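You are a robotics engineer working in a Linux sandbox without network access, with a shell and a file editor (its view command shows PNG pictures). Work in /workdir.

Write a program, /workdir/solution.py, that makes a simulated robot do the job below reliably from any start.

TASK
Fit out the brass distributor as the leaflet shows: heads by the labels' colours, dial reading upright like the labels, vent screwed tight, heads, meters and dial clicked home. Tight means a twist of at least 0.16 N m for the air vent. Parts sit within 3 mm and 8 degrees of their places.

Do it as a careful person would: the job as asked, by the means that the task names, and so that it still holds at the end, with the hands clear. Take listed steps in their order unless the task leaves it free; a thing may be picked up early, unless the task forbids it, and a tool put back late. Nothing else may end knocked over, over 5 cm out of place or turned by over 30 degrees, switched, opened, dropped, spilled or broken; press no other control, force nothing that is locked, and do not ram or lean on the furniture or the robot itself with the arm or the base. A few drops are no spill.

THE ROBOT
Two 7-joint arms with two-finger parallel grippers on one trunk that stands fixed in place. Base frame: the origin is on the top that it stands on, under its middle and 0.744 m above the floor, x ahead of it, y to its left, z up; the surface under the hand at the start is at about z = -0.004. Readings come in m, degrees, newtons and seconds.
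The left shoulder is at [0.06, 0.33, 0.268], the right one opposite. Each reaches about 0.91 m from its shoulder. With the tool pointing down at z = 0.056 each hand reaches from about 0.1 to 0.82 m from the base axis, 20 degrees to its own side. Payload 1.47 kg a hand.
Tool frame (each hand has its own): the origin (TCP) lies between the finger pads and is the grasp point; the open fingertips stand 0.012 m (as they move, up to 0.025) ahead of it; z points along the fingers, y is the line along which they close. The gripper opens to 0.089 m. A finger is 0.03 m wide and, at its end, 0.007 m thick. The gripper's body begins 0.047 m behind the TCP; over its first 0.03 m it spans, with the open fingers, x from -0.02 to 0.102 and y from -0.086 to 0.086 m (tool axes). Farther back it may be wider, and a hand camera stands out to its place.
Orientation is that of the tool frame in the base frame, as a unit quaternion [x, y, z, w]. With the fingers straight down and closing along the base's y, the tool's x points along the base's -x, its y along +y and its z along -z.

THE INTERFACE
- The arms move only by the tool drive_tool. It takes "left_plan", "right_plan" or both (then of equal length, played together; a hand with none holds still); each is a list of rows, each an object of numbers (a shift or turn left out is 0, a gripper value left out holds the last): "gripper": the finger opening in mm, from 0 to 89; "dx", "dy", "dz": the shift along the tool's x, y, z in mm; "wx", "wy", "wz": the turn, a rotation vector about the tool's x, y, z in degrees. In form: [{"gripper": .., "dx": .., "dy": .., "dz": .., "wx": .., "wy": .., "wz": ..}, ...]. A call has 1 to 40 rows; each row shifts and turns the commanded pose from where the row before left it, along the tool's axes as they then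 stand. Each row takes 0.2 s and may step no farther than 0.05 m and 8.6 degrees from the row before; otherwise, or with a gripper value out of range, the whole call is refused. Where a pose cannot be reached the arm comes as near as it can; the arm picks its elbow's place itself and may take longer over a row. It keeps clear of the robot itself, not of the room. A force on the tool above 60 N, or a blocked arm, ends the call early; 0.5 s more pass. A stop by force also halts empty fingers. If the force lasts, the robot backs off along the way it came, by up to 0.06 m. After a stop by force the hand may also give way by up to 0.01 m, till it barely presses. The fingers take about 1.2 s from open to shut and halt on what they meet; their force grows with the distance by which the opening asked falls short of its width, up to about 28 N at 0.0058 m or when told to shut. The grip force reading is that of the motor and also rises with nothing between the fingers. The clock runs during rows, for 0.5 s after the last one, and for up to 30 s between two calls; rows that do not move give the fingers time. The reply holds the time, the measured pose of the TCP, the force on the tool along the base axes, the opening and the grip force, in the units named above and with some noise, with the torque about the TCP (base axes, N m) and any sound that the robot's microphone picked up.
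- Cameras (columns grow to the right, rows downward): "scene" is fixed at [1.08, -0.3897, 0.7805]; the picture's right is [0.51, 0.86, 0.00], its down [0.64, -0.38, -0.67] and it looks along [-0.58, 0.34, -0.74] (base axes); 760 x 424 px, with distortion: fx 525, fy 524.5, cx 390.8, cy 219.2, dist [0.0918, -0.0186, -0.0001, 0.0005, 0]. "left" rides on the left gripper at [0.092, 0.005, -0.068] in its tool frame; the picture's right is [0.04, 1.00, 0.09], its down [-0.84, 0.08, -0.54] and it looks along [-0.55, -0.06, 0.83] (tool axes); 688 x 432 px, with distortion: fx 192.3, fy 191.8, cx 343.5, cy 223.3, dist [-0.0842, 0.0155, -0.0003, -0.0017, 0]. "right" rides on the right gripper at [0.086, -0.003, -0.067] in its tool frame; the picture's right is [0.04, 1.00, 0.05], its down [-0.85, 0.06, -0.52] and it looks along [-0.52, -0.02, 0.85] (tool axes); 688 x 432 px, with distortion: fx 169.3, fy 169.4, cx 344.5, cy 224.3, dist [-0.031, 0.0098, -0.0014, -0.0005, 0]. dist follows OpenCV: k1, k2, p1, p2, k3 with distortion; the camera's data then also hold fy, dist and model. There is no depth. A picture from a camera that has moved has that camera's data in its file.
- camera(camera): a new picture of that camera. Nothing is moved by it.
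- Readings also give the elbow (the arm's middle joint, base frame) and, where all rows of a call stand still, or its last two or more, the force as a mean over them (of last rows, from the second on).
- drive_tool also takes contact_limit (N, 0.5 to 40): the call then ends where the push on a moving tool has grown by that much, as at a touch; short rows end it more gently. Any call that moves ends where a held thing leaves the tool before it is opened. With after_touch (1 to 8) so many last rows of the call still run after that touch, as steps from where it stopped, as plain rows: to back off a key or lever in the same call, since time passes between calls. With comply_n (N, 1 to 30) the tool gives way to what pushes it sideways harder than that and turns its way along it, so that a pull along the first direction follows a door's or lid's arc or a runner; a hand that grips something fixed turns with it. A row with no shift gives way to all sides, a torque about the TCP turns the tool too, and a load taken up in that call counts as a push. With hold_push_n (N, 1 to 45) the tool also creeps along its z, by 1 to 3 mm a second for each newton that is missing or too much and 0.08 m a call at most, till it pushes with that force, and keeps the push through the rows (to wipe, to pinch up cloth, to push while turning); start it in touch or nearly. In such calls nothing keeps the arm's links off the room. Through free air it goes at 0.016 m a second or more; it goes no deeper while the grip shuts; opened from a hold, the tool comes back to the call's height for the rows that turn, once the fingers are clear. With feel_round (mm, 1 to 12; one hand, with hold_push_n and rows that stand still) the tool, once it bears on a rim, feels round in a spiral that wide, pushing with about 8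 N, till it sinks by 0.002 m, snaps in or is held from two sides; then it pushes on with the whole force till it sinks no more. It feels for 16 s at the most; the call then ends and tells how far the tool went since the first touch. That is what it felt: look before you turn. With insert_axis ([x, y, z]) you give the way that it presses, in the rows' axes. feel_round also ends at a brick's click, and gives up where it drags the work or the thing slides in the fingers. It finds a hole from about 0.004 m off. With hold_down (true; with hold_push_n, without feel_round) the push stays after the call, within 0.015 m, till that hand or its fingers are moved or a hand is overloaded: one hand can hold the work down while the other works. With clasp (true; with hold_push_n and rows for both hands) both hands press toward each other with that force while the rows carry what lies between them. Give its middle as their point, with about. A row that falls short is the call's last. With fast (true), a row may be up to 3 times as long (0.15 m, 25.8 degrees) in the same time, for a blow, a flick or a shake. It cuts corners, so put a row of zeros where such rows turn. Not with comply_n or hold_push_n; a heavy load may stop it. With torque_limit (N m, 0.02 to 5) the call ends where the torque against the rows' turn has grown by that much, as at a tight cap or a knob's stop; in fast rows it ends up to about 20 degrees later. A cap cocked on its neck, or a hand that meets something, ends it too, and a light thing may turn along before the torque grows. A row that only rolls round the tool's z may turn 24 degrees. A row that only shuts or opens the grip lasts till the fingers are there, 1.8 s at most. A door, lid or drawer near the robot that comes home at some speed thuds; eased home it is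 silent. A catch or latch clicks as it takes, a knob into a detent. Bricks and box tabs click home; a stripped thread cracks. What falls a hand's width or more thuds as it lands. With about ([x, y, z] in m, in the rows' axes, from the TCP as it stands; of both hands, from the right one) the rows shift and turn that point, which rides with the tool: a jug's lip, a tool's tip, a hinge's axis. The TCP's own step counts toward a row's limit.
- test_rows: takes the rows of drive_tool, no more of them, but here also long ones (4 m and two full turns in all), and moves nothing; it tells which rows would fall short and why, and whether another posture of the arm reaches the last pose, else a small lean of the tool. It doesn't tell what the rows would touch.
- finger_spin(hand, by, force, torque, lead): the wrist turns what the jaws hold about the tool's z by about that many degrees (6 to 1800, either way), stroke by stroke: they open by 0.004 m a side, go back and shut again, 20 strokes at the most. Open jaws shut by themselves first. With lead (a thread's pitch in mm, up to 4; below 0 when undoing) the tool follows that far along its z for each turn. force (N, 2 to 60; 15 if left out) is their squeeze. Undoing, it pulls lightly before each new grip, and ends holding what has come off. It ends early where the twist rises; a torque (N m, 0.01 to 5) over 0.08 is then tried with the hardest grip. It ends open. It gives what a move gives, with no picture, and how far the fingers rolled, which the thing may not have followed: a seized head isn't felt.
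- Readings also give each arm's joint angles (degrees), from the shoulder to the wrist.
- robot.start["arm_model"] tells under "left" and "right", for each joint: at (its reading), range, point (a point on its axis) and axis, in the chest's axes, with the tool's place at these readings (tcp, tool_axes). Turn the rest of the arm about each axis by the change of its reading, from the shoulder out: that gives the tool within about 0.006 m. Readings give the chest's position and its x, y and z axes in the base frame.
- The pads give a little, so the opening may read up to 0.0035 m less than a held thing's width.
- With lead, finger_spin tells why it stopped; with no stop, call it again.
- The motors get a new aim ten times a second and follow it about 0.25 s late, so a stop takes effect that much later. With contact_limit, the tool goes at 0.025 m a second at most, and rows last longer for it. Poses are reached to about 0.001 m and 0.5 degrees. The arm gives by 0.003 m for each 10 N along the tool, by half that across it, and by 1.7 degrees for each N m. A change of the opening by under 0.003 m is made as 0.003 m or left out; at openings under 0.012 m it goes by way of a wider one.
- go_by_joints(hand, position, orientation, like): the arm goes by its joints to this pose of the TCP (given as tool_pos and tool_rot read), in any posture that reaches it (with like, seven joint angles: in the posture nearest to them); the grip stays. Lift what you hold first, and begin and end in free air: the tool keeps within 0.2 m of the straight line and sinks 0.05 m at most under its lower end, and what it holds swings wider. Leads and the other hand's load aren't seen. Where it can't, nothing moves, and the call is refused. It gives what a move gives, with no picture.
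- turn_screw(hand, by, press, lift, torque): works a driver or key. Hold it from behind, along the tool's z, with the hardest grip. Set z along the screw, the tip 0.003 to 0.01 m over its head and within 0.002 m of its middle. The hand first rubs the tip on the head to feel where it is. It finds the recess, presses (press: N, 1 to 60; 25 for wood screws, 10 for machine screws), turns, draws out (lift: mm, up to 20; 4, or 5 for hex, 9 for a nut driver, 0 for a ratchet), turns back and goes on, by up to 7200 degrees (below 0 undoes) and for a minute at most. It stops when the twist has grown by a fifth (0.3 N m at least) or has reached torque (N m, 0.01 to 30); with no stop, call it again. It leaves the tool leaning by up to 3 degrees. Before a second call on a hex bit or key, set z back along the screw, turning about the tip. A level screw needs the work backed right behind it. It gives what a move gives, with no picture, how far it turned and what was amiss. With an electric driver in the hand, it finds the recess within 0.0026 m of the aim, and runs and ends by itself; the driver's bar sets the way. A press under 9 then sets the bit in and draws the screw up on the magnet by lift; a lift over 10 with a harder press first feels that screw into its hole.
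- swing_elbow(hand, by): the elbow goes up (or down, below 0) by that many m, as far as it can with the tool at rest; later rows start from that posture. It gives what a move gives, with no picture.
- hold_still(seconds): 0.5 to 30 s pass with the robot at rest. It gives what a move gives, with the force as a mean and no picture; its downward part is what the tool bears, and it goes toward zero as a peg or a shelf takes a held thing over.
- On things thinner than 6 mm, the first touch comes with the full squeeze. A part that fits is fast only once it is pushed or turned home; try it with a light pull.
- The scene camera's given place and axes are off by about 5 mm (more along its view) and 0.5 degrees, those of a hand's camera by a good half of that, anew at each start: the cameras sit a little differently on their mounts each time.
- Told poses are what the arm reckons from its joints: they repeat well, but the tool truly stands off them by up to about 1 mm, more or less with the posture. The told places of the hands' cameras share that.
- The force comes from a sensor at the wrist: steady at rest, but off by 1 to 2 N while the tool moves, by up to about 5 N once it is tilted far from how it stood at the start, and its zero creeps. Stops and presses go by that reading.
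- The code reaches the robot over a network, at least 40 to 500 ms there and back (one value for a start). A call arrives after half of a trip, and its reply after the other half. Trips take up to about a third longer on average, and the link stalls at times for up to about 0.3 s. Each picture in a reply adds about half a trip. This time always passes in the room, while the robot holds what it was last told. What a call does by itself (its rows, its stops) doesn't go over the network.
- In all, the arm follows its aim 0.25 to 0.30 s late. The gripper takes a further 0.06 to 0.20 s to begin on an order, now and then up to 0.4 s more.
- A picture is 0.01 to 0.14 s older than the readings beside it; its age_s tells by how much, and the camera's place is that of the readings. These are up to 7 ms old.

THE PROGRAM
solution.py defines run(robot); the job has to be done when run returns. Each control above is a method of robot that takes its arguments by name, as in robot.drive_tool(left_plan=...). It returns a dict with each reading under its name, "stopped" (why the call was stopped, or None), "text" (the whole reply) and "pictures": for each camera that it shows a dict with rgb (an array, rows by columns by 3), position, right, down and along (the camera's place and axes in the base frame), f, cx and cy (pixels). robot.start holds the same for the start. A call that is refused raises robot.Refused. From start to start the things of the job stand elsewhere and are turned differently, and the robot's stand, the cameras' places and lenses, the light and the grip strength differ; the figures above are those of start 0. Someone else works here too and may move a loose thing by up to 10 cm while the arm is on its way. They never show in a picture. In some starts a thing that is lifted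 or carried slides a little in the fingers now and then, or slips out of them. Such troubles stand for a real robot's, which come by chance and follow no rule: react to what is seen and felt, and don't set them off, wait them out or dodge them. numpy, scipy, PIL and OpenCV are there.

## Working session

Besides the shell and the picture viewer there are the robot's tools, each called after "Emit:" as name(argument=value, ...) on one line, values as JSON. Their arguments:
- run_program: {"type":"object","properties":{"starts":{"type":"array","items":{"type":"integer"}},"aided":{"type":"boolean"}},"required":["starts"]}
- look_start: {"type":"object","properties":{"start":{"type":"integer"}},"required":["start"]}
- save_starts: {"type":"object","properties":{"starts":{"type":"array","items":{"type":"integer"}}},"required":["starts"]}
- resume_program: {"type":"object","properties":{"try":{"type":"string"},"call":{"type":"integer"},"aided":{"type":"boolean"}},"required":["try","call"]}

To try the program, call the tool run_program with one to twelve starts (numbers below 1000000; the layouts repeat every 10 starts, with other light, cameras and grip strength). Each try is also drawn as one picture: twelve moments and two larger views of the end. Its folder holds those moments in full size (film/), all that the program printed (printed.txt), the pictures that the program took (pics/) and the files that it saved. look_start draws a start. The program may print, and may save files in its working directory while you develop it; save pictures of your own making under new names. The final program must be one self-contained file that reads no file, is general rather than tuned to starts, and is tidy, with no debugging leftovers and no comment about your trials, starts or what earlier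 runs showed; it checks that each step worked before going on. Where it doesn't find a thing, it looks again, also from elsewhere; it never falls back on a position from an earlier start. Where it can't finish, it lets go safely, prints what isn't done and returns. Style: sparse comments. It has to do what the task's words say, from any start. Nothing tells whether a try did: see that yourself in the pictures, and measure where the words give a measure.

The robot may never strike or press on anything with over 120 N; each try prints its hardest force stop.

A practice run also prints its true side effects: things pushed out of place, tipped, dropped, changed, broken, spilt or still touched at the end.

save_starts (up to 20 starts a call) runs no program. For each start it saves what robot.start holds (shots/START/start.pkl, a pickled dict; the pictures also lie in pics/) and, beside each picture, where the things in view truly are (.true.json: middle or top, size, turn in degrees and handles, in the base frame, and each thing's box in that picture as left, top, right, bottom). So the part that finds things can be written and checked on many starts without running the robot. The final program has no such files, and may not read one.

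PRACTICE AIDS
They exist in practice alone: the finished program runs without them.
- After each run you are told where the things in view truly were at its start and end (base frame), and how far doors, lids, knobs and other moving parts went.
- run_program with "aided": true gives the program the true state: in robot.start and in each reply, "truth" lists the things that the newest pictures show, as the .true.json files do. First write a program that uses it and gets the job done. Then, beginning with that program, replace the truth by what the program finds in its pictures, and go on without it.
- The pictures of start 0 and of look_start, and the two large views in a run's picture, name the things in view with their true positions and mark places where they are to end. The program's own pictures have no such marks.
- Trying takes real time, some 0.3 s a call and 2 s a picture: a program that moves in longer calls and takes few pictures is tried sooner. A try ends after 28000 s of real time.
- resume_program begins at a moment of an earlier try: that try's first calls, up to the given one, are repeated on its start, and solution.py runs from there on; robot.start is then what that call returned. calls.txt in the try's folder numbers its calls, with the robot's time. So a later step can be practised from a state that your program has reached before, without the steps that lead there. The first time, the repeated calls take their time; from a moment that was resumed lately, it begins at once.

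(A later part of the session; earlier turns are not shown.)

```bash
cd /workdir && cat src/e_vision.py
```

```text
# ---------------------------------------------------------------- pictures

TONES = np.array([[1 / 3, 1.2, 0.6], [1 / 3, -1.2, 0.6], [1 / 3, 0, -1.2]], np.float32)
WOOD = np.array([0.80, 0.75, 0.66], np.float32)
HUES = {"red": (0, 22, 0.33), "orange": (24, 20, 0.3), "brass": (44, 20, 0.29), "green": (136, 45, 0.2), "blue": (215, 40, 0.24)}
PAINTS = (*HUES, "white", "steel", "black", "busy")


class View:
    """One picture. mount is the camera's correction (shift, turn), shared by all of its pictures."""

    def __init__(self, name, picture, mount):
        self.name, self.mount, self.shift = name, mount, np.zeros(3)
        self.position = np.array(picture["position"], float)
        self.frame = rotation(rotvec(np.array([picture[k] for k in ("right", "down", "along")], float).T))
        self.f, self.fy = float(picture["f"]), float(picture.get("fy", picture["f"]))
        self.cx, self.cy = float(picture["cx"]), float(picture["cy"])
        self.dist = [float(k) for k in picture.get("dist", np.zeros(5))]
        self.rgb = cv2.GaussianBlur(np.asarray(picture["rgb"], np.float32), (0, 0), 0.6)
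        self.tones = self.rgb @ TONES
        self.free = np.zeros(self.rgb.shape[:2], np.uint8)
        self.free[4:-4, 4:-4] = 1
        self.maps, self.wood = {}, 240 * WOOD
        self.settle()

    def settle(self):
        self.eye = self.position + self.frame @ self.mount[:3] + self.shift
        self.axes = self.frame @ rotation(self.mount[3:])

    def project(self, points):
        c = (points - self.eye.astype(points.dtype)) @ self.axes.astype(points.dtype)
        depth = np.maximum(c[..., 2], 1e-4)
        x, y = c[..., 0] / depth, c[..., 1] / depth
        r2 = x * x + y * y
        k1, k2, p1, p2, k3 = self.dist
        capped = np.minimum(r2, 3.5)
        radial, fade = 1 + capped * (k1 + capped * (k2 + capped * k3)), capped / (r2 + 1e-9)
        u = x * radial + fade * (2 * p1 * x * y + p2 * (r2 + 2 * x * x))
        v = y * radial + fade * (p1 * (r2 + 2 * y * y) + 2 * p2 * x * y)
        pixels = np.stack([u * self.f + self.cx, v * self.fy + self.cy], -1)
        pixels[r2 > 3.5] = -1000
        return pixels

    def pixel_size(self, points):
        return np.maximum((points - self.eye) @ self.axes[:, 2], 0.7 * norm(points - self.eye)) / self.f

    def cover(self, points, border=9):
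        """Leaves the convex hull of these points out of account."""
        pixels = self.project(points)
        pixels = pixels[pixels[:, 0] > -999].astype(np.int32)
        if len(pixels) > 2:
            hull = cv2.convexHull(pixels)
            cv2.fillConvexPoly(self.free, hull, 0)
            cv2.polylines(self.free, [hull], True, 0, border)

    def shows(self, points):
        return sample(self.free, self.project(points), cv2.INTER_NEAREST) > 0

    def lines(self, spread):
        """For each of eight directions, how clearly an edge runs within spread pixels of each pixel."""
        if "lines" not in self.maps:
            gx, gy = (cv2.Sobel(self.tones, cv2.CV_32F, *order, scale=1 / 8) for order in ((1, 0), (0, 1)))
            xx, yy, xy = (gx * gx).sum(2), (gy * gy).sum(2), (gx * gy).sum(2)
            energy, angle = xx + yy, np.arctan2(2 * xy, xx - yy) / 2
            pixels = np.moveaxis(np.indices(energy.shape, np.float32)[::-1], 0, -1)
            across = np.dstack([np.cos(angle), np.sin(angle)])
            ridge = energy >= 0.95 * np.maximum(sample(energy, pixels + across), sample(energy, pixels - across))
            faint = (0.022 * self.tones[..., 0] + 0.6) ** 2 + 4 * np.median(energy)
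            strength = 255 * ridge * energy ** 2 / (energy ** 2 + faint ** 2)
            self.maps["lines"] = [(strength * np.maximum(np.cos(2 * angle - k * np.pi / 4), 0) ** 2).astype(np.uint8)
                                  for k in range(8)]
        if spread not in self.maps:
            layers = wider = self.maps["lines"]
            for k in range(1, spread + 1):
                element = cv2.getStructuringElement(cv2.MORPH_CROSS if k % 2 else cv2.MORPH_RECT, (3, 3))
                wider = [cv2.dilate(layer, element) for layer in wider]
                layers = [cv2.max(a, cv2.convertScaleAbs(b, alpha=1 - (k / (spread + 1)) ** 2)) for a, b in zip(layers, wider)]
            self.maps[spread] = np.array(layers)
        return self.maps[spread]

    def paints(self):
        """How much each pixel looks like each paint, judged against the colour of the board."""
        if "paints" not in self.maps:
            red, green, blue = cv2.split(np.log(self.rgb * (WOOD / self.wood) + 0.04))
            a, b, light = red - (green + blue) / 2, 0.866 * (green - blue), (red + green + blue) / 3
            hue, chroma = np.degrees(np.arctan2(b, a)), np.hypot(a, b)
            layers = [ramp(np.abs(wrap(hue - middle)), span, 0.6 * span) * ramp(chroma, 0.75 * least, 1.25 * least)
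                      for middle, span, least in HUES.values()]
            busy = np.mean([cv2.dilate(layer, np.ones((15, 15))) for layer in self.lines(1)], 0, np.float32) / 255
            layers += [ramp(chroma, 0.17, 0.08) * ramp(light, -1.1, -0.6), ramp(chroma, 0.13, 0.05),
                       ramp(light, -0.6, -1.05), ramp(busy, 0.3, 0.8)]
            self.maps["paints"] = (255 * np.array(layers)).astype(np.uint8)
        return self.maps["paints"]

    def tally(self, maps, layers, points):
        """Sums the maps over each row of points, each point in its own layer, and counts the points seen."""
        height, width = self.free.shape
        pixels = (self.project(points) + 0.5).astype(np.int32)
        index = pixels[..., 1].clip(0, height - 1) * width + pixels[..., 0].clip(0, width - 1)
        seen = self.free.take(index)
        return (maps.take(index + layers * height * width) * seen).sum(1) / 255, seen.sum(1)

    def tint(self, weights):
        return np.log(self.rgb + 8) @ np.array(weights, np.float32)


def sample(image, pixels, mode=cv2.INTER_LINEAR):
    flat = pixels.reshape(-1, 2)
    padded = np.zeros((len(flat) // 512 * 512 + 512, 2), np.float32)
    padded[:len(flat)] = flat
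    values = cv2.remap(image, padded.reshape(-1, 512, 2), None, mode, borderMode=cv2.BORDER_REPLICATE)
    return values.reshape(-1, *image.shape[2:])[:len(flat)].reshape(*pixels.shape[:-1], *image.shape[2:])


class EdgeMatch:
    """The edges that a picture shows within about reach (mm) of a body's outline."""

    def __init__(self, body, view, reach, others=()):
        points, tangents = body.outline(view.eye, others, view.shows)
        pixels = view.project(points)
        slopes = np.stack([(view.project(points + 1e-5 * e) - pixels) / 1e-5 for e in np.eye(3)], -1).clip(-2e4, 2e4)
        normals = unit(np.einsum("nij,nj->ni", slopes, tangents))[:, ::-1] * (1, -1)
        width = np.clip(reach * MM / view.pixel_size(points), min(0.8 * reach, 1.0), 9)[:, None]
        steps = np.arange(-round(6 * width.max(initial=0)) - 4, round(6 * width.max(initial=0)) + 5) / 2
        profile = sample(view.tones, pixels[:, None] + normals[:, None] * steps[:, None], cv2.INTER_CUBIC)
        rise = norm(profile[:, 2:] - profile[:, :-2])
        before, here, after = rise[:, :-2], rise[:, 1:-1], rise[:, 2:]
        offsets = steps[2:-2] + np.clip(0.25 * (before - after) / np.minimum(before - 2 * here + after, -1e-6), -1, 1)
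        strength = ((here > before) & (here >= after)) * here ** 2 / (here ** 2 + (0.05 * profile[:, 2:-2, 0] + 1.3) ** 2)
        strength = strength * np.exp(-0.5 * (offsets / (1.5 * width)) ** 2)
        self.points, self.pixels, self.support = points, pixels, strength.max(1)
        self.slopes = np.einsum("ni,nij->nj", normals, slopes)
        self.offsets = offsets[np.arange(len(points)), strength.argmax(1)]
        self.weights = self.support / (1 + (self.offsets / width[:, 0]) ** 2) / np.maximum(width[:, 0], 1) ** 2

    def motion_slopes(self, pivot):
        return np.hstack([self.slopes, np.cross(self.points - pivot, self.slopes)])


def leeway(across, up, tilt, yaw):
    """The likely error of a pose, in mm and degrees, as columns of shifts and turns."""
    return np.diag([across * MM, across * MM, up * MM, *np.radians([tilt, tilt, yaw])])


def refine(body, views, freedom, reaches, others=(), pivot=(0, 0, 0)):
    """Moves the body onto the edges seen and returns the share of its outline that they bear out."""
    spent, support = np.zeros(freedom.shape[1]), np.zeros(0)
    for reach in reaches:
        middle = body.world(pivot)
        matches = [EdgeMatch(body, view, reach, others) for view in views]
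        J = np.vstack([m.motion_slopes(middle) for m in matches]) @ freedom
        weights, offsets, support = (np.concatenate([getattr(m, k) for m in matches])
                                     for k in ("weights", "offsets", "support"))
        step = np.linalg.solve(J.T @ (J * weights[:, None]) + np.eye(len(spent)), J.T @ (weights * offsets) - spent)
        spent += step
        body.nudge(freedom @ step, middle)
    return support.sum() / (len(support) + 5)


def carried(body, points, ps, Rs):
    """Where points of the body would lie in each of these poses."""
    return (((points - body.p) @ body.R).astype(np.float32) @ np.swapaxes(Rs, -1, -2).astype(np.float32)
            + ps[:, None].astype(np.float32))


def edge_agreement(body, views, ps, Rs, slack, others=(), most=300):
    """How well edges within slack (mm) bear out each of many poses near the body's own."""
    total, seen = 0, 1e-9
    for view in views:
        points, tangents = body.outline(view.eye, others)
        points, tangents = (a[::len(points) // most + 1] for a in (points, tangents))
        run = view.project(points + 1e-4 * tangents) - view.project(points)
        layers = np.round(np.arctan2(run[:, 0], -run[:, 1]) * 8 / np.pi).astype(int) % 8
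        fineness = MM / view.pixel_size(body.p)
        found, count = view.tally(view.lines(int(np.clip(round(slack * fineness), 1, 5))), layers, carried(body, points, ps, Rs))
        total, seen = total + fineness * found, seen + fineness * (0.85 * count + 0.15 * len(points))
    return total / seen


def shake(body, views, freedom, slacks, others=(), tries=1200):
    """Moves the body to the best of many poses around it, in narrowing rounds."""
    draws = np.random.default_rng(0).normal(size=(len(slacks), tries, freedom.shape[1]))
    draws[:, 0] = 0
    for k, slack in enumerate(slacks):
        motions = draws[k] @ freedom.T * 0.5 ** k
        ps, Rs = body.p + motions[:, :3], rotation(motions[:, 3:]) @ body.R
        scores = edge_agreement(body, views, ps, Rs, slack, others)
        body.p, body.R = ps[scores.argmax()], Rs[scores.argmax()]
    return scores.max()


def adjust(bodies, freedoms, views, rounds):
    """Fits the bodies' poses, their common size and the cameras' mounts together.

    Each round gives the reach for edges and how far a single picture may stand off its told place, in mm.
    """
    names = sorted({view.name for view in views})
    mounts = [next(view.mount for view in views if view.name == name) for name in names]
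    mount_error, size_error = np.array([0.002, 0.002, 0.004, 0.005, 0.005, 0.005]), 0.05
    first_mount = 1 + 6 * len(bodies)
    first_view = first_mount + 6 * len(names)
    for reach, stray in rounds:
        g = -np.concatenate([np.zeros(first_mount), *[mount / mount_error for mount in mounts],
                             *[view.shift / (stray * MM) for view in views]])
        H = np.eye(len(g))
        for (i, view), (k, body) in itertools.product(enumerate(views), enumerate(bodies)):
            match = EdgeMatch(body, view, reach, [other for other in bodies if other is not body])
            J = np.zeros((len(match.points), len(g)))
            J[:, 0] = np.sum(match.slopes * (match.points - body.p), 1) * size_error
            J[:, 1 + 6 * k:][:, :6] = match.motion_slopes(body.p) @ freedoms[k]
            J[:, first_mount + 6 * names.index(view.name):][:, :6] = (
                -match.motion_slopes(view.eye) @ np.kron(np.eye(2), view.axes) * mount_error)
            J[:, first_view + 3 * i:][:, :3] = -match.slopes * stray * MM
            H, g = H + J.T @ (J * match.weights[:, None]), g + J.T @ (match.weights * match.offsets)
        step = np.linalg.solve(H, g)
        for k, body in enumerate(bodies):
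            body.size *= 1 + step[0] * size_error
            body.nudge(freedoms[k] @ step[1 + 6 * k:][:6], body.p)
        for k, mount in enumerate(mounts):
            mount += step[first_mount + 6 * k:][:6] * mount_error
        for i, view in enumerate(views):
            view.shift = view.shift + step[first_view + 3 * i:][:3] * stray * MM
            view.settle()


def peaks(scores, features, apart, count):
    """Indices of the best scores whose features lie apart from each other."""
    scores, chosen = scores.copy(), []
    while len(chosen) < count and np.isfinite(scores).any():
        chosen.append(int(scores.argmax()))
        scores[norm(features - features[chosen[-1]]) < apart] = -np.inf
    return chosen


def sweep(views, images, inside, outside, places, yaws, enough, count):
    """Flat poses at which the images are higher at the inside points than at the outside ones."""
    scores = np.zeros((len(yaws), len(places)))
    for k, yaw in enumerate(yaws):
        points = (np.stack([inside, outside]) * MM @ turn(UP, yaw).T + places[:, None, None]).astype(np.float32)
        total, seen = 0, 0.5 * len(inside)
        for view, image in zip(views, images):
            pixels = view.project(points)
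            values, valid = sample(image, pixels), sample(view.free, pixels, cv2.INTER_NEAREST).min(1)
            total = total + (np.clip((values[:, 0] - values[:, 1]) / enough, -1, 1) * valid).sum(1)
            seen = seen + valid.sum(1)
        scores[k] = total / seen
    poses = np.array([(*place, 0.15 * np.cos(a), 0.15 * np.sin(a)) for a in np.radians(yaws) for place in places])
    return [(scores.flat[i], poses[i, :3], turn(UP, heading(poses[i, 3:])))
            for i in peaks(scores.ravel(), poses, 0.035, count)]


def border(half_x, half_y, inset, counts):
    xs, ys = (np.linspace(-0.88, 0.88, n) * half for n, half in zip(counts, (half_x, half_y)))
    return np.vstack([grid(xs, (inset - half_y, half_y - inset)), grid((inset - half_x, half_x - inset), ys)])


def best_fit(candidates, views, freedom, slacks, others=()):
    """Of (score, body) pairs, the body that the edges bear out best after fitting, and how well."""
    fits = [(shake(body, views, freedom, slacks, others), score, body) for score, body in candidates]
    support, _, body = max(fits, key=lambda fit: fit[0] + 0.5 * fit[1])
    return body, support


def find_distributor(views, size, height):
    xs = np.linspace(-108, 108, 7)
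    inside = np.vstack([grid(xs, (FRONT - 6, FRONT + 6, BACK - 6, BACK + 6), (36,)), grid((-108, 108), (FRONT, BACK) * 3, (36,))])
    outside = np.vstack([grid(xs, (FRONT - 40, 9, 9, BACK + 40), (30,)), grid((-160, 142), (FRONT, BACK) * 3, (30,))])
    places = grid(np.arange(0.3, 0.72, 0.014), np.arange(-0.3, 0.3, 0.014), (height,))
    found = sweep(views, [view.tint((1, 0, -1)) for view in views], inside * size, outside * size, places,
                  np.arange(0, 180, 5), 0.5, 2)
    candidates = []
    for score, p, R in found:
        body = Body(DISTRIBUTOR, p, R, size)
        candidates += [(score, body), (score, Body(DISTRIBUTOR, body.world((-6, FRONT + BACK, 0)), R @ turn(UP, 180), size))]
    return best_fit(candidates, views, leeway(9, 3, 0, 3.5), (6, 4, 3))


def find_board(views, distributor):
    places = grid(np.arange(0.3, 0.72, 0.016), np.arange(-0.3, 0.3, 0.016), (distributor.p[2],))
    inside, outside = (border(*BOARD_HALF * distributor.size, inset, (12, 7)) for inset in (14, -14))
    found = sweep(views, [view.tint((1.5, -0.5, -0.8)) for view in views], inside, outside, places,
                  np.arange(0, 180, 2.5), 0.3, 2)
    candidates = [(score, Body(BOARD, p, R @ turn(UP, flip), distributor.size)) for score, p, R in found for flip in (0, 180)]
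    return best_fit(candidates, views, leeway(9, 3, 0, 2), (10, 7, 5), [distributor])


def find_leaflet(views, table):
    places = grid(np.arange(0.1, 0.46, 0.016), np.arange(-0.4, 0.4, 0.016), (table + 0.008,))
    inside, outside = ((border(210, 148, inset, (10, 8)) + (0, 148, 0)) @ LEAFLET_LEAN.T for inset in (14, -14))
    images = [cv2.morphologyEx(view.tint((2, -1, 0)), cv2.MORPH_CLOSE, np.ones((7, 7))) for view in views]
    found = sweep(views, images, inside, outside, places, np.arange(30, 151, 4), 0.3, 4)
    candidates = [(score, Body(LEAFLET, p, R @ LEAFLET_LEAN)) for score, p, R in found]
    return best_fit(candidates, views, leeway(12, 4, 0.3, 3), (10, 6, 4))


def calibrate(distributor, board, close, wide):
    """Fits distributor, board and hand cameras to close pictures of the one and wide pictures of the other."""
    for view in close:
        twin = copy.copy(distributor)
        shake(twin, [view], leeway(7, 9, 0.4, 0.8), (5, 4, 2, 1), tries=2500)
        view.shift = view.shift + distributor.world((0, 0, BAR_TOP)) - twin.world((0, 0, BAR_TOP))
        view.settle()
    adjust([distributor], [leeway(9, 9, 1, 2)], close, [(2, 5), (2, 5), (1.5, 5), (1.5, 2), (1.5, 1), (1, 0.4)])
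    board.size, board.p[2] = distributor.size, distributor.p[2]
    shake(board, wide, leeway(6, 1, 0, 0.8), (7, 4, 2), [distributor])
    adjust([distributor, board], [leeway(5, 5, 1, 2), leeway(5, 5, 0, 2)], close + wide,
           [(2.5, 0.4), (1.5, 0.4), (1, 0.4), (1, 0.4)])
    return min(EdgeMatch(distributor, view, 1).support.mean() for view in close)
```

```bash
cd /workdir && cat src/f_parts.py src/h_arm.py
```

```text
# ---------------------------------------------------------------- the loose parts

class Part(Body):
    def __init__(self, kind, p, axis, size):
        super().__init__(kind.shape, p, swing(UP, axis), size)
        self.kind, self.score, self.views, self.fitted = kind, 0.0, [], False

    axis = property(lambda self: self.R[:, 2])
    middle = property(lambda self: self.world(self.shape.middle))

    def painted(self, eye, others=()):
        """Points of the surface that face the eye, and their paints."""
        paints, *columns = (np.repeat(column, 12) for column in zip(*self.shape.dabs))
        z, r, nr, nz = (column[:, None] for column in columns)
        angles = np.arange(len(z)) * (np.pi / 6 + 0.02)
        out = np.column_stack([np.cos(angles), np.sin(angles), 0 * angles])
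        points, normals = self.world(out * r + UP * z), (out * nr + UP * nz) @ self.R.T
        keep = np.flatnonzero(np.sum(normals * unit(eye - points), 1) > 0.45)
        for body in (self, *others):
            keep = keep[~body.hides(points[keep], eye)]
        return points[keep], paints[keep]

    def agreement(self, views, ps, Rs, slack, others=(), most=200):
        """How well edges and colours bear out each of many poses near the part's own."""
        total, seen = 0, 1e-9
        for view in views:
            points, paints = self.painted(view.eye, others)
            for paint in np.unique(paints):
                dabs = points[paints == paint]
                weight = np.sqrt(len(dabs)) / view.pixel_size(self.p)
                dabs = dabs[::4 * len(dabs) // most + 1]
                found, count = view.tally(view.paints(), PAINTS.index(paint), carried(self, dabs, ps, Rs))
                total, seen = total + weight * found / len(dabs), seen + weight * (0.85 * count / len(dabs) + 0.15)
        return edge_agreement(self, views, ps, Rs, slack, others, most) * (0.4 + 0.6 * total / seen)

    def rate(self, views, others=()):
        return float(self.agreement(views, self.p[None], self.R[None], 1, others)[0])

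    def fit(self, views, others, freedom, reaches=(1.5, 1, 1)):
        refine(self, views, freedom, reaches, others, self.shape.middle)
        self.views, self.score = list(views), self.rate(views, others)

    def overlaps(self, other):
        heights = np.linspace(0.2, 0.8, 4) * self.shape.length
        return (other.distance(self.world(UP * heights[:, None])) < 0.4 * MM * self.shape.radius_at(heights)).any()


def settled(kind, room, spots, yaw, tilt):
    """The poses in which a part comes to rest with its badge over these spots."""
    shape, scale = kind.shape, room.board.size * MM
    heights = np.concatenate([shape.z, np.linspace(0, shape.length, 6)[1:-1]])
    radii = np.concatenate([shape.r, shape.radius_at(heights[len(shape.z):])])
    lying = 0 < tilt < 180
    sides = [(1, 0, 0), (0.6, 0.8, 0), (0.6, -0.8, 0)] if lying else [(0.5, 0, 0), (-0.25, 0.43, 0), (-0.25, -0.43, 0)]
    skin = np.vstack([np.outer(radii, side) + np.outer(heights - kind.badge[1], UP) for side in sides]) * scale
    leans = np.array([0, -9, 9, -18, 18] if lying else [0])
    Rs = np.array([turn(UP, yaw) @ turn(EY, tilt + lean) for lean in leans])
    points = (skin @ np.swapaxes(Rs, 1, 2))[:, None] + spots[:, None]
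    lifts = (room.ground(points) - points[..., 2]).max(2)
    balance = heights[np.argsort((skin[:len(heights)] @ Rs[0].T)[:, 2])[:3]].mean() - kind.badge[1]
    best = (lifts + (Rs[:, 2, 2] * balance * scale + 2e-5 * np.abs(leans))[:, None]).argmin(0)
    badges = spots + UP * lifts[best, np.arange(len(spots)), None]
    return badges - Rs[best, :, 2] * kind.badge[1] * scale, Rs[best]


def best_views(room, views, point, count, *without):
    probes = point + grid((-0.012, 0.012), (-0.012, 0.012))
    views = [view for view in views if room.seen(probes, view, *without).sum() >= 3 and norm(view.eye - point) > 0.085]
    return sorted(views, key=lambda view: view.pixel_size(point))[:count]


def search(kind, room, views, spots, others, count):
    """The likeliest parts of this kind over these spots, the best first, apart from the other parts."""
    spots = spots * (1, 1, 0) + UP * (room.ground(spots) + 0.016)[:, None]
    for other in others:
        spots = spots[other.distance(spots) > 0.003]
    found, seen = 0, 0
    for view in views:
        weight = (view.pixel_size(spots) < 0.004) / view.pixel_size(spots).clip(0.001)
        paint, shown = view.tally(view.paints(), PAINTS.index(kind.badge[0]), spots[:, None])
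        found, seen = found + weight * paint, seen + weight * shown
    spots = spots[found > 0.3 * seen + 30]
    cells, cell_of = np.unique(np.floor(spots[:, :2] / 0.05), axis=0, return_inverse=True)
    poses = []
    for group in (spots[cell_of.ravel() == k] for k in range(len(cells))):
        near = best_views(room, views, group.mean(0), 4, *room.parts)
        if len(near) < min(2, len(views)):
            continue
        central = norm(group - group.mean(0)).argmin()
        for tilt in kind.rests:
            for yaw in range(0, 360, 15) if 0 < tilt < 180 else (0,):
                ps, Rs = settled(kind, room, group, yaw, tilt)
                model = Part(kind, ps[central], UP, room.board.size).at(ps[central], Rs[central])
                scores = model.agreement(near, ps, Rs, 2.5, most=48)
                poses += [(scores[i], ps[i], Rs[i, :, 2]) for i in peaks(scores, ps, 0.01, 2)]
    if not poses:
        return []
    scores, ps, axes = (np.array(column) for column in zip(*poses))
    ends = np.hstack([ps, ps + axes * kind.shape.length * MM])
    parts = [Part(kind, ps[i], axes[i], room.board.size) for i in peaks(scores, ends, 0.014, 6 + 8 * count)]
    solids = [room.board, room.distributor, *others]
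    for part in parts:
        near = best_views(room, views, part.middle, 5, *room.parts)
        if near:
            part.fit(near, solids, leeway(3, 1.5, 5 if abs(part.axis[2]) < 0.99 else 1, 10), (2.5, 2, 1.5, 1, 1))
    chosen = []
    for part in sorted(parts, key=lambda part: -part.score):
        if not any(part.overlaps(other) for other in (*others, *chosen)):
            chosen.append(part)
    return chosen
# ---------------------------------------------------------------- the arms

class Trouble(Exception):
    """A step did not work out; the caller looks again and tries anew."""


def facing(yaw, pitch=0.0):
    """The tool pointing down, its camera side toward yaw and raised by pitch."""
    return turn(UP, yaw) @ np.diag([1.0, -1, -1]) @ turn(EY, pitch)


class Chain:
    """Kinematics of one arm, for many postures at once."""
    EASY = np.radians([0, 20, 0, 90, 0, 70, 0])
    STRAIN = np.array([0, 0, 1, 0, 0.25, 0, 0])

    def __init__(self, model, chest, chest_axes):
        self.at = np.radians(model["at"])
        low, high = np.radians(model["range"]).T
        self.low = np.maximum(low + 0.25, np.radians([-130, -80, -100, 15, -150, -70, -180]))
        self.high = np.minimum(high - 0.25, np.radians([130, 105, 100, 158, 150, 130, 180]))
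        self.points = np.vstack([model["point"], model["tcp"]]) @ chest_axes + chest
        self.axes = unit(model["axis"]) @ chest_axes
        self.tool = rotation(rotvec((np.array(model["tool_axes"]) @ chest_axes).T))
        self.skews = np.array([np.cross(np.eye(3), axis) for axis in self.axes])
        self.shoulder = self.points[0]

    def forward(self, q):
        R, p = np.tile(np.eye(3), (len(q), 1, 1)), np.tile(self.shoulder, (len(q), 1))
        joints, axes = [], []
        for j, K in enumerate(self.skews):
            joints.append(p)
            axes.append(R @ self.axes[j])
            angle = (q[:, j] - self.at[j])[:, None, None]
            R = R @ (np.eye(3) + np.sin(angle) * K + (1 - np.cos(angle)) * (K @ K))
            p = p + R @ (self.points[j + 1] - self.points[j])
        return p, R @ self.tool, np.stack(joints, 1), np.stack(axes, 1)

    def follow(self, q, ps, Rs, steps=8, ease=0.0):
        """Postures near q for these poses, and which of them reach theirs within the limits."""
        for step in range(steps + 1):
            p, R, joints, axes = self.forward(q)
            error = np.hstack([ps - p, 0.15 * np.cross(R, Rs, axis=-2).sum(-1)])
            if step == steps:
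                reached = (norm(error) < 5e-4) & (np.sum(R * Rs, (1, 2)) > 2)
                return q, reached & (q[:, 6] > self.low[6]) & (q[:, 6] < self.high[6])
            Jt = np.concatenate([np.cross(axes, p[:, None] - joints), 0.3 * axes], 2)
            J = np.swapaxes(Jt, 1, 2)
            drift = ((self.EASY - q) * self.STRAIN * (ease if step < steps - 5 else 0))[..., None]
            dq = (drift + Jt @ np.linalg.solve(J @ Jt + 1e-4 * np.eye(6), error[..., None] - J @ drift))[..., 0]
            q = q + dq * np.minimum(1, 0.5 / (np.abs(dq).max(1, keepdims=True) + 1e-9))
            q[:, :6] = np.clip(q[:, :6], self.low[:6], self.high[:6])
            q[:, 6] = (q[:, 6] + np.pi) % (2 * np.pi) - np.pi

    def solve(self, ps, Rs):
        """Postures with the elbow up."""
        q = np.tile(self.EASY, (len(ps), 1))
        out = ps - 0.25 * Rs[..., 2] - self.shoulder
        q[:, 0] = np.arctan2(out[:, 1], out[:, 0]) * self.axes[0, 2]
        _, R, _, axes = self.forward(q)
        rest = np.swapaxes(R, 1, 2) @ Rs
        roll = np.arctan2(rest[:, 1, 0] - rest[:, 0, 1], rest[:, 0, 0] + rest[:, 1, 1])
        q[:, 6] = roll * np.sum(axes[:, 6] * R[..., 2], 1)
        return self.follow(q, ps, Rs, 18, ease=0.5)

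    def awkwardness(self, q):
        near_limit = np.maximum(0.3 - np.minimum(q - self.low, self.high - q), 0) / 0.3
        straight_wrist = np.maximum(0.35 - q[:, 5], 0).clip(0, 0.35) / 0.35
        return np.square(q) @ self.STRAIN + np.square(near_limit).sum(1) + 0.6 * straight_wrist

    def balls(self, q):
        """Middles and radii of balls that hold the arm's links."""
        _, _, joints, axes = self.forward(q)
        shoulder, upper, elbow, wrist, flange = (joints[:, j] for j in (0, 2, 3, 5, 6))
        forearm = axes[:, 4] * np.sum(axes[:, 4] * (elbow - wrist), 1)[:, None]
        back = axes[:, 6] * np.sum(axes[:, 6] * (wrist - flange), 1)[:, None]
        middles = [(shoulder + upper) / 2, upper, elbow, *[wrist + forearm * t for t in (0.85, 0.68, 0.5, 0.34, 0.17, 0)],
                   flange + back, flange + 0.55 * back]
        return np.stack(middles, 1), np.array([70, 75, 95, 70, 60, 65, 80, 85, 85, 58, 55]) * MM


class Arm:
    def __init__(self, robot, name, room, readings):
        self.robot, self.name, self.room, self.readings = robot, name, room, readings
        self.chain = Chain(robot.start["arm_model"][name], np.array(readings["chest position"]), np.array(readings["chest axes"]))
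        self.side = np.sign(self.chain.shoulder[1])
        self.mount = np.zeros(6)
        self.held = None

    def reading(self, what):
        return np.array(self.readings[f"{self.name}_{what}"], float)

    p = property(lambda self: self.reading("tool_pos"))
    R = property(lambda self: Rotation.from_quat(self.reading("tool_rot")).as_matrix())
    q = property(lambda self: np.radians(self.reading("joint angles")))
    gap = property(lambda self: float(np.clip(self.reading("finger_gap") / MM, 0, 89)))
    force = property(lambda self: self.reading("ft_force"))

    def call(self, control, **arguments):
        try:
            reply = getattr(self.robot, control)(**arguments)
        except self.robot.Refused as refusal:
            raise Trouble(f"{control} was refused: {refusal}") from None
        self.readings.update(reply)
        return reply

    def drive(self, rows, **options):
        return self.call("drive_tool", **{f"{self.name}_plan": rows}, **options)

    def rest(self, rows=2, **options):
        return self.drive([{"dx": 0.0}] * rows, **options)

    def grip(self, gap):
        return self.drive([{"gripper": float(np.clip(gap, 0, 89))}, {"dx": 0.0}, {"dx": 0.0}])

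    def shift(self, by, R=None, step=0.02, rest=0, **options):
        """Shifts the tool along a straight line, turning it to R on the way."""
        frame = self.R
        spin = np.zeros(3) if R is None else rotvec(frame.T @ R)
        count = min(int(max(norm(by) / step, np.degrees(norm(spin)) / 6)) + 1, 40 - rest)
        rows = []
        for _ in range(count):
            values = (*(frame.T @ by / count / MM), *np.degrees(spin / count))
            rows.append(dict(zip(("dx", "dy", "dz", "wx", "wy", "wz"), map(float, values))))
            frame = frame @ rotation(spin / count)
        return self.drive(rows + [{"dx": 0.0}] * rest, **options)

    def align(self, p, R, within=0.3 * MM):
        for _ in range(3):
            if norm(p - self.p) < within and norm(rotvec(self.R.T @ R)) < 0.006:
                break
            if self.shift(p - self.p, R, step=0.012, rest=2)["stopped"]:
                raise Trouble("the hand met something")

    def look(self):
        view = View(self.name, self.robot.camera(camera=self.name)["pictures"][self.name], self.mount)
        for points, _ in gripper_pieces(round(self.gap))[:-2]:
            view.cover(points @ self.R.T + self.p)
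        return view

    def link_room(self, q, far=0.02):
        middles, radii = self.chain.balls(q)
        return np.minimum((self.room.distance(middles, far=far + radii.max()) - radii).min(1), far)

    def postures(self, ps, Rs):
        """A posture for each pose and its cost, which is infinite where the arm can't stand so."""
        q, reached = self.chain.solve(ps, Rs)
        spare = self.link_room(q, 0.04)
        return q, np.where(reached & (spare > 0), self.chain.awkwardness(q) + 25 * (0.04 - spare), np.inf)

    def effort(self, q, start=None):
        return norm((q - (self.q if start is None else start)) * (2, 2, 1, 1, 1, 1, 0.6))

    def route_room(self, route):
        """The least room along a route of postures, against what it should have at each place."""
        q = np.vstack([np.linspace(a, b, int(self.effort(a, b) / 0.06) + 3) for a, b in zip(route, route[1:])])
        ps, Rs, _, _ = self.chain.forward(q)
        spare = np.minimum(self.link_room(q), self.room.gripper_room(ps, Rs, self.gap))
        if self.held:
            spare = np.minimum(spare, self.room.part_room(self.held, ps + Rs @ self.held.p, Rs @ self.held.axis))
        ends = [spare[k] - 0.002 + 0.02 * self.effort(q, q[k]) for k in (0, -1)]
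        return (spare - np.minimum(np.minimum(*ends), 0.016)).min()

    def routes(self, goal):
        ends = np.array([self.q, goal])
        ps, Rs, _, _ = self.chain.forward(ends)
        yield list(ends)
        for lift in (0.03, 0.07, 0.12, 0.2, 0.3):
            tops = np.column_stack([ps[:, :2], np.maximum(ps[:, 2], ps[:, 2].min() + lift)])
            a, b = self.chain.follow(ends, tops, Rs)[0]
            a[6], b[6] = ends[:, 6]
            yield from ([ends[0], *between, goal] for between in ([a], [b], [a, b]))
            middle = np.where(np.isin(range(7), (0, 6)), ends.mean(0), np.radians([0, 10, 0, 105, 0, 90, 0]))
            if lift > 0.1:
                yield [ends[0], a, middle, b, goal]

    def travel(self, goal):
        """Goes to a posture by a route that keeps clear of everything known."""
        route = next((route for route in self.routes(goal) if self.route_room(route) >= 0), None)
        if route is None:
            raise Trouble("the arm finds no free way")
        for a, b in zip(route, route[1:]):
            self.hop(a, b)
        self.rest(1)

    def hop(self, a, b, splits=2):
        ps, Rs, _, _ = self.chain.forward(np.linspace(a, b, 7))
        bends = ps[:, 2].min() < ps[[0, -1], 2].min() - 0.02 or norm(ps[3] - (ps[0] + ps[-1]) / 2) > 0.1
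        if not (bends and splits):
            try:
                reply = self.call("go_by_joints", hand=self.name, position=ps[-1].tolist(), like=np.degrees(b).tolist(),
                                  orientation=Rotation.from_matrix(Rs[-1]).as_quat().tolist())
            except Trouble:
                if not splits:
                    raise
            else:
                if reply["stopped"] or norm(self.p - ps[-1]) > 0.015:
                    raise Trouble("the arm did not get through")
                return
        self.hop(a, (a + b) / 2, splits - 1)
        self.hop((a + b) / 2, b, splits - 1)

    def park(self):
        p, R = self.chain.shoulder + (0.27, 0.25 * self.side, 0.02), facing(70 * self.side)
        if norm(self.p - p) > 0.02:
            self.travel(self.chain.solve(p[None], R[None])[0][0])

    def viewpoints(self, target, distance, earlier=(), without=(), variety=0):
        """Postures from which the camera sees the target points anew, the best first."""
        middle = target.mean(0)
        aims = [(facing(yaw, pitch), unit((-0.3, aside, 1)) * distance * farther) for yaw in range(0, 360, 30)
                for pitch in (-20, 0, 20, 35) for aside in (-0.45, 0, 0.45) for farther in (1, 1.3)]
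        Rs = np.array([R for R, _ in aims])
        rays = np.array([R @ ray for R, ray in aims])
        ps = middle - rays - Rs @ (0.089, 0, -0.068)
        q, cost = self.postures(ps, Rs)
        cost += 0.3 * self.effort(q) + 3 * norm(rays) / distance
        cost[(self.room.gripper_room(ps, Rs, self.gap) < 0.015) | (ps[:, 2] < self.room.table + 0.115)] = np.inf
        probes = target[:, None] - unit(rays)[:, None, None] * np.linspace(0.012, 0.12, 10)[:, None]
        cost += 4 * (self.room.distance(probes, *without, far=0) < 0).any(2).mean(1)
        for view in earlier:
            apart = norm(unit(rays) - unit(middle - view.eye)) / 0.65
            turned = norm(Rs[..., 1] - view.axes[:, 0]) / 1.5
            cost += 2.5 * np.maximum(1 - apart, 0) + variety * np.maximum(1 - turned, 0)
        return [q[i] for i in np.argsort(cost) if np.isfinite(cost[i])]

    def look_from(self, postures):
        for q in postures[:6]:
            try:
                self.travel(q)
                return self.look()
            except Trouble:
                continue
        raise Trouble("the camera can't be brought there")
```

```bash
cd /workdir && cat exp/lib.py exp/trace.py exp/e4.py exp/t1.py exp/t2.py exp/t4.py exp/t5.py; cat log.sh mont.py; ls runs runs/007_start8 runs/007_start8/pics | head -90
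```

```text
import glob,pickle,json,time,sys,os
for f in sorted(glob.glob('/workdir/src/*.py')): exec(compile(open(f).read(),f,'exec'))
np.set_printoptions(suppress=True,precision=3,linewidth=170)
def overlay(view,bodies,k=2,others=()):
    im=cv2.resize(np.clip(view.rgb[...,::-1]*(0.6+0.4*view.free[...,None]),0,255).astype('u1'),None,fx=k,fy=k,interpolation=cv2.INTER_CUBIC)
    for b in bodies:
        P,_=b.outline(view.eye,[o for o in others if o is not b])
        for a in view.project(P): cv2.circle(im,tuple(np.round((a+0.5)*k-0.5).astype(int).tolist()),0 if k<2 else 1,(255,0,255),-1)
    return im
def sheet(ims,cols,out):
    h=max(i.shape[0] for i in ims); w=max(i.shape[1] for i in ims)
    ims=[np.pad(i,((0,h-i.shape[0]),(0,w-i.shape[1]),(0,0))) for i in ims]
    while len(ims)%cols: ims.append(ims[0]*0)
    cv2.imwrite(out,np.vstack([np.hstack(ims[i:i+cols]) for i in range(0,len(ims),cols)]))
def load_run(d,upto=None):
    M=pickle.load(open(d+'/meta.pkl','rb')); F=sorted(glob.glob(d+'/pics/*.png'),key=lambda f:int(os.path.basename(f).split('_')[0]))
    F0=[f for f in F if os.path.basename(f).startswith('000_')]; F=F[len(F0):]; k=0
    for m in M:
        if m['n']==0: m['file']=d+'/pics/000_%s.png'%m['name']
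        else: m['file']=F[k] if k<len(F) else None; k+=1
    return M
def mkview(m,mounts):
    v=View(m['name'],dict(m,rgb=cv2.imread(m['file'])[...,::-1]),mounts[m['name']]); v.meta=m; r=m['read']
    for h in HANDS:
        if h==v.name or m['n']==0:
            p,R=np.array(r[h+'_tool_pos']),Rotation.from_quat(r[h+'_tool_rot']).as_matrix()
            for pts,_ in gripper_pieces(round(max(0,r[h+'_finger_gap'])*1000))[:9]: v.cover(pts@R.T+p)
    return v
def truth_all(M):
    T=[]
    for m in M:
        for t in m['truth'] or []:
            if not any(u['name']==t['name'] and norm(np.array(u['centre'])-t['centre'])<0.012 for u in T): T.append(t)
    return T
KN={k.name:k for k in KINDS}
def load_cal(d):
    c=pickle.load(open(d+'/cal.pkl','rb')); M=load_run(d); V=[mkview(m,c['mounts']) for m in M]
    room=Room(); room.distributor=Body(DISTRIBUTOR,*c['D']); room.board=Body(BOARD,*c['B']); room.leaflet=Body(LEAFLET,*c['L'])
    return room,V,truth_all(M)
def true_parts(t,size):
    k=KN[t['name']]; out=[]
    for dy in (0,90,180,270) if 5<t['tilt']<175 else (0,):
        a=turn(UP,t['yaw']+dy)@turn(EY,t['tilt'])@UP
        out.append(Part(k,np.array(t['centre'])-a*k.shape.length/2*size*MM,a,size))
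    return out
def crop(view,parts,others=(),n=64,k=3,txt=''):
    c=view.project(parts[0].middle[None])[0]; M=np.array([[1/k,0,c[0]-n/2],[0,1/k,c[1]-n/2]])
    im=cv2.warpAffine(np.clip(view.rgb[...,::-1],0,255).astype('u1'),M,(n*k,n*k),flags=cv2.INTER_CUBIC|cv2.WARP_INVERSE_MAP)
    for b in parts:
        for a in view.project(b.outline(view.eye,others)[0]): cv2.circle(im,tuple(np.round((a-c+n/2)*k).astype(int).tolist()),0,(255,0,255),-1)
    cv2.putText(im,txt,(2,12),0,0.42,(0,255,255),1)
    return im
import pickle, time, builtins
_LOG = open('log.txt', 'w')
_STATE = dict(t=0.0, n=0, truth={}, pics=0, t0=time.time())
def log(*a):
    with np.printoptions(suppress=True, precision=2, linewidth=200):
        builtins.print('%4d %6.1f' % (_STATE['n'], _STATE['t']), *[round(float(x), 2) if isinstance(x, (float, np.floating)) else x for x in a], file=_LOG, flush=True)
def print(*a):
    log('PRINT', *a); builtins.print('[%d %.0f]' % (_STATE['n'], _STATE['t']), *a)
class Traced:
    def __init__(s, robot):
        s._r = robot; s.start = robot.start; s.Refused = robot.Refused; s._read = {}; s._meta = []
        s._note(robot.start)
    def _note(s, r):
        s._read.update({a: b for a, b in r.items() if a.startswith(('left_', 'right_'))})
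        _STATE['t'] = r.get('time_s', _STATE['t'])
        if r.get('truth'): _STATE['truth'] = r['truth']
        for k, p in (r.get('pictures') or {}).items():
            s._meta.append(dict({a: b for a, b in p.items() if a != 'rgb'}, name=k, n=_STATE['n'], read=dict(s._read), truth=r.get('truth')))
            pickle.dump(s._meta, open('meta.pkl', 'wb'))
    def __getattr__(s, name):
        def f(**k):
            h = k.get('hand') or k.get('camera') or ('left' if 'left_plan' in k else 'right')
            _STATE['n'] += 1
            try: r = getattr(s._r, name)(**k)
            except s.Refused as e:
                log('  ', name, 'REFUSED', e, {a: np.round(b, 3) for a, b in k.items() if a in ('like', 'position')}); raise
            s._note(r)
            if name == 'camera':
                log('   cam', h); return r
            ex = {a: b for a, b in r.items() if not a.startswith(('left_', 'right_', 'chest', 'text', 'truth', 'pictures', 'time_s', 'left joints', 'right joints', 'stopped in', 'stops so')) and b is not None}
            if 'stopped' in ex: ex['stopped'] = ex['stopped'].split('; the comm')[0].replace('the force on the tool changed by as much as was asked', 'TOUCH')
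            o = {a: b for a, b in k.items() if a not in ('left_plan', 'right_plan', 'position', 'orientation', 'like', 'hand')}
            rows = k.get(h + '_plan')
            if rows:
                o['d'] = [round(sum(x.get(a, 0) for x in rows), 1) for a in ('dx', 'dy', 'dz')]
                if 'gripper' in rows[0]: o['g'] = round(rows[0]['gripper'])
            if 'like' in k: o['q'] = np.round(r[h + '_joint angles']).astype(int).tolist(); o['dq'] = int(np.abs(np.array(k['like']) - r[h + '_joint angles']).max())
            log('  ', {'drive_tool': 'dt', 'go_by_joints': 'go'}.get(name, name), h[0], str(o).replace("'", ''), np.array(r[h + '_tool_pos']) * 1000, 'F', r[h + '_ft_force'], 'gap', r[h + '_finger_gap'] * 1000, ex or '')
            return r
        return f
def run(robot):
    robot=Traced(robot)
    room=Room(); rd=dict(robot.start); arms={h:Arm(robot,h,room,rd) for h in HANDS}
    views=[View(k,p,np.zeros(6)) for k,p in robot.start['pictures'].items()]
    for v in views:
        for a in arms.values():
            for pts,_ in gripper_pieces(89)[:9]: v.cover(pts@a.R.T+a.p)
    D,a=find_distributor(views,1.02,0.004); B,b=find_board(views,D); L,c=find_leaflet(views,B.p[2]-0.0087)
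    room.distributor,room.board,room.leaflet=D,B,L
    for a in sorted(arms.values(),key=lambda a:-a.side*a.p[1]): a.park()
    robot.camera(camera='scene')
    for a in arms.values():
        a.look()
        s=a.side*np.sign(B.R[1,0])
        vs=[]
        for loc in ((290*s,-60,10),(340*s,50,10),(250*s,0,10)):
            vs.append(a.look_from(a.viewpoints(B.world([loc]),0.27,vs,variety=1.5)))
        for n in (['vent','dial'] if a.side>0 else ['insert','meter']):
            t=[t for t in robot.start['truth'] if n in t['name']]
            vs=[]
            for k in range(2 if t else 0): vs.append(a.look_from(a.viewpoints(np.array([t[-1]['centre']]),0.18,vs)))
        vs=[]
        for k in range(3):
            vs.append(a.look_from(a.viewpoints(D.world([(0,0,50)]),0.21,vs,variety=4)))
        a.park()
exec(open('/workdir/exp/lib.py').read())
ims=[]
for s in map(int,sys.argv[1:]):
    if not os.path.exists(f'shots/{s}/start.pkl'): continue
    d=pickle.load(open(f'shots/{s}/start.pkl','rb')); T={t['name']:t for t in json.load(open(f'shots/{s}/pics/000_scene.true.json'))['things']}
    t0=time.time()
    views=[View(k,p,np.zeros(6)) for k,p in d['pictures'].items()]
    for v in views:
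        for h in HANDS:
            p,R=np.array(d[h+'_tool_pos']),Rotation.from_quat(d[h+'_tool_rot']).as_matrix()
            for pts,_ in gripper_pieces(89)[:9]: v.cover(pts@R.T+p)
    D,a=find_distributor(views,1.02,0.004); B,b=find_board(views,D)
    adjust([D,B],[leeway(10,5,.1,3),leeway(10,5,.02,3)],views,(5,4,3,2,2,1.5,1))
    L,c=find_leaflet(views,B.p[2]-0.0087)
    def e(b,n,loc): return np.round((b.world(loc)-T[n]['centre'])*1000).astype(int).tolist(),round(float(wrap(heading(b.R[:,0])-T[n]['yaw'])),1)
    print(s,'%.1fs'%(time.time()-t0),np.array([a,b,c]),e(D,'brass distributor',(0,0,31.8)),e(B,'distributor parts board',(0,0,6)),e(L,'distributor leaflet',np.array([0,96,124])@LEAFLET_LEAN),round(D.size,3),round(T['distributor parts board']['size'][0]/.731,3),flush=True)
    ims+=[overlay(v,[D,B,L],1,[D]) for v in views]
sheet(ims[:12],3,'v/a.png')
exec(open('/workdir/exp/lib.py').read())
for d in sys.argv[1:]:
    M=load_run(d); mounts={k:np.zeros(6) for k in ('left','right','scene')}; V=[mkview(m,mounts) for m in M]; T={t['name']:t for t in truth_all(M)}
    def e(b,n,loc): return np.round((b.world(loc)-T[n]['centre'])*1000,1).tolist(),round(float(wrap(heading(b.R[:,0])-T[n]['yaw'])),1)
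    def rep(tag): print(d[-7:],tag,'%.1fs'%(time.time()-t0),e(D,'brass distributor',(0,0,31.8)),e(B,'distributor parts board',(0,0,6)),round(D.size,3),round(T['distributor parts board']['size'][0]/.731,3),flush=True)
    t0=time.time()
    D,a=find_distributor(V[:3],1.02,0.004); B,b=find_board(V[:3],D); L,c=find_leaflet(V[:3],B.p[2]-0.0087)
    use=[]
    for h in HANDS:
        w=[v for v in V[3:] if v.name==h][1:]; use+=w[:3]+w[-3:]
    calibrate(D,B,use[3:6]+use[9:],use[:3]+use[6:9]); rep('adjust')
    print('    ',[(np.round(m[:3]*1000,1).tolist(),np.round(np.degrees(m[3:]),2).tolist()) for m in list(mounts.values())[:2]],'shift',np.round(np.std([v.shift for v in use],0)*1000,2),'tilt',np.round(np.degrees(D.R[:2,2]),2))
    print('    ',np.round([EdgeMatch(D,v,1).support.mean() for v in use],2))
    pickle.dump(dict(D=(D.p,D.R,D.size),B=(B.p,B.R,B.size),L=(L.p,L.R),mounts=mounts),open(d+'/cal.pkl','wb'))
    if d.endswith('_start1'): sheet([overlay(v,[D,B],2,[D])[:620,150:1250] for v in use[3:6]+use[9:]],2,'v/a.png')
exec(open('/workdir/exp/lib.py').read())
ims=[]
for d in sys.argv[1:]:
    room,V,T=load_cal(d); B=room.board; use=[]
    for h in HANDS:
        w=[v for v in V[3:] if v.name==h][1:]; use+=w[:3]+w[-3:]
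    for v in use: room.balance(v)
    spots=B.world(grid(np.arange(-490,490,3),np.arange(-250,250,3))); out=[]
    for k in KINDS:
        n=3 if k in (METER,INSERT) else 1; t0=time.time()
        F=search(k,room,use,spots,room.parts,n); room.parts+=F[:n]; s=k.name.split()[0][:4]+' %.0fs'%(time.time()-t0)
        for i,p in enumerate(F[:n+1]):
            t=min([t for t in T if t['name']==k.name],key=lambda t:norm(p.middle-t['centre'])); e=norm(p.middle-t['centre'])*1000; a=angle_between(p.axis,UP)-t['tilt']
            bad=e>3.5 or abs(a)>5
            s+=(' %.2f'%p.score+('!!(%.0f,%.0f)'%(e,a) if bad else '')) if i<n else '/%.2f'%p.score
            if (bad and i<n or i==n and p.score>0.45) and p.views: ims+=[crop(v,[p],n=80,k=2,txt=d[-3:]+k.name[:5]+' %.2f'%p.score) for v in p.views[:2]]
        out.append(s)
    print(d[-3:],' | '.join(out),flush=True)
    pickle.dump([(p.kind.name,p.p,p.axis) for p in room.parts],open(d+'/parts.pkl','wb'))
if ims: sheet(ims,12,'v/t4_%s.png'%sys.argv[1][-1])
exec(open('/workdir/exp/lib.py').read())
ims=[]
for d,n,i in (('007_start22','temperature dial',0),('007_start28','temperature dial',0),('007_start28','valve insert',1),('007_start26','valve insert',1),('007_start29','flow meter',2)):
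    d='runs/'+d; room,V,T=load_cal(d); B=room.board; use=[]
    for h in HANDS:
        w=[v for v in V[3:] if v.name==h][1:]; use+=w[:3]+w[-3:]
    for v in use: room.balance(v)
    ts=[t for t in T if t['name']==n and t['tilt']>5]; print([(t['centre'],t['tilt'],t['yaw'],B.local(np.array(t['centre'])).round()) for t in ts])
    if n=='flow meter': n,p,a=[x for x in pickle.load(open(d+'/parts.pkl','rb')) if x[0]==n][2]; cs=[Part(KN[n],p,a,B.size)]
    else: cs=true_parts(ts[0],B.size)
    vs=best_views(room,use,cs[0].middle,5)
    for p in cs: p.fit(vs,room.solids(),leeway(1,1,2,2))
    p=max(cs,key=lambda p:p.score)
    ims+=[crop(v,[p],n=64,k=4,txt='%.2f e%.2f'%(p.rate([v]),edge_agreement(p,[v],p.p[None],p.R[None],1)[0])) for v in (vs*2)[:5]]
sheet(ims,5,'v/a.png')
#!/bin/bash
grep -v "^  want" $1/printed.txt | sed -E "s/, 'stopped in row[^}]*\}/}/; s/; the commanded pose[^\"]*(got\"|one')//; s/'stops so far': [0-9]+,? ?//; s/the force on the tool changed by as much as was asked/TOUCH/; s/ q \[[^]]*\]//; s/ \{\}//g; s/drive_tool/dt/; s/ rt [0-9.]+//; s/np.float64//g; s/ (left|right) \[/ [/" | cut -c1-${2:-300}
import sys,cv2,numpy as np
out=sys.argv[1]; cols=int(sys.argv[2]); sc=float(sys.argv[3])
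im=[cv2.imread(f) for f in sys.argv[4:]]
h,w=im[0].shape[:2]
im=[cv2.resize(i,(int(w*sc),int(h*sc)),interpolation=cv2.INTER_CUBIC if sc>1 else cv2.INTER_AREA) for i in im]
for i,f in zip(im,sys.argv[4:]): cv2.putText(i,f.split('/')[-1],(3,14),0,0.5,(0,255,255),1)
while len(im)%cols: im.append(im[0]*0)
cv2.imwrite(out,np.vstack([np.hstack(im[i:i+cols]) for i in range(0,len(im),cols)]))
runs:
002_start0
003_start0
004_start0
005_start4
005_start6
006_start4
006_start7
007_start1
007_start21
007_start22
007_start23
007_start25
007_start26
007_start27
007_start28
007_start29
007_start8

runs/007_start8:
cal.pkl
calls.txt
film
film.png
log.txt
meta.pkl
parts.pkl
pics
printed.txt
solution.py

runs/007_start8/pics:
000_left.json
000_left.png
000_right.json
000_right.png
000_scene.json
000_scene.png
008_scene.json
008_scene.png
009_left.json
009_left.png
012_left.json
012_left.png
016_left.json
016_left.png
019_left.json
019_left.png
023_left.json
023_left.png
026_left.json
026_left.png
030_left.json
030_left.png
033_left.json
033_left.png
037_left.json
037_left.png
041_left.json
041_left.png
044_left.json
044_left.png
049_right.json
049_right.png
053_right.json
053_right.png
056_right.json
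056_right.png
060_right.json
060_right.png
063_right.json
063_right.png
067_right.json
067_right.png
070_right.json
070_right.png
074_right.json
074_right.png
077_right.json
077_right.png
081_right.json
081_right.png
085_right.json
085_right.png
```

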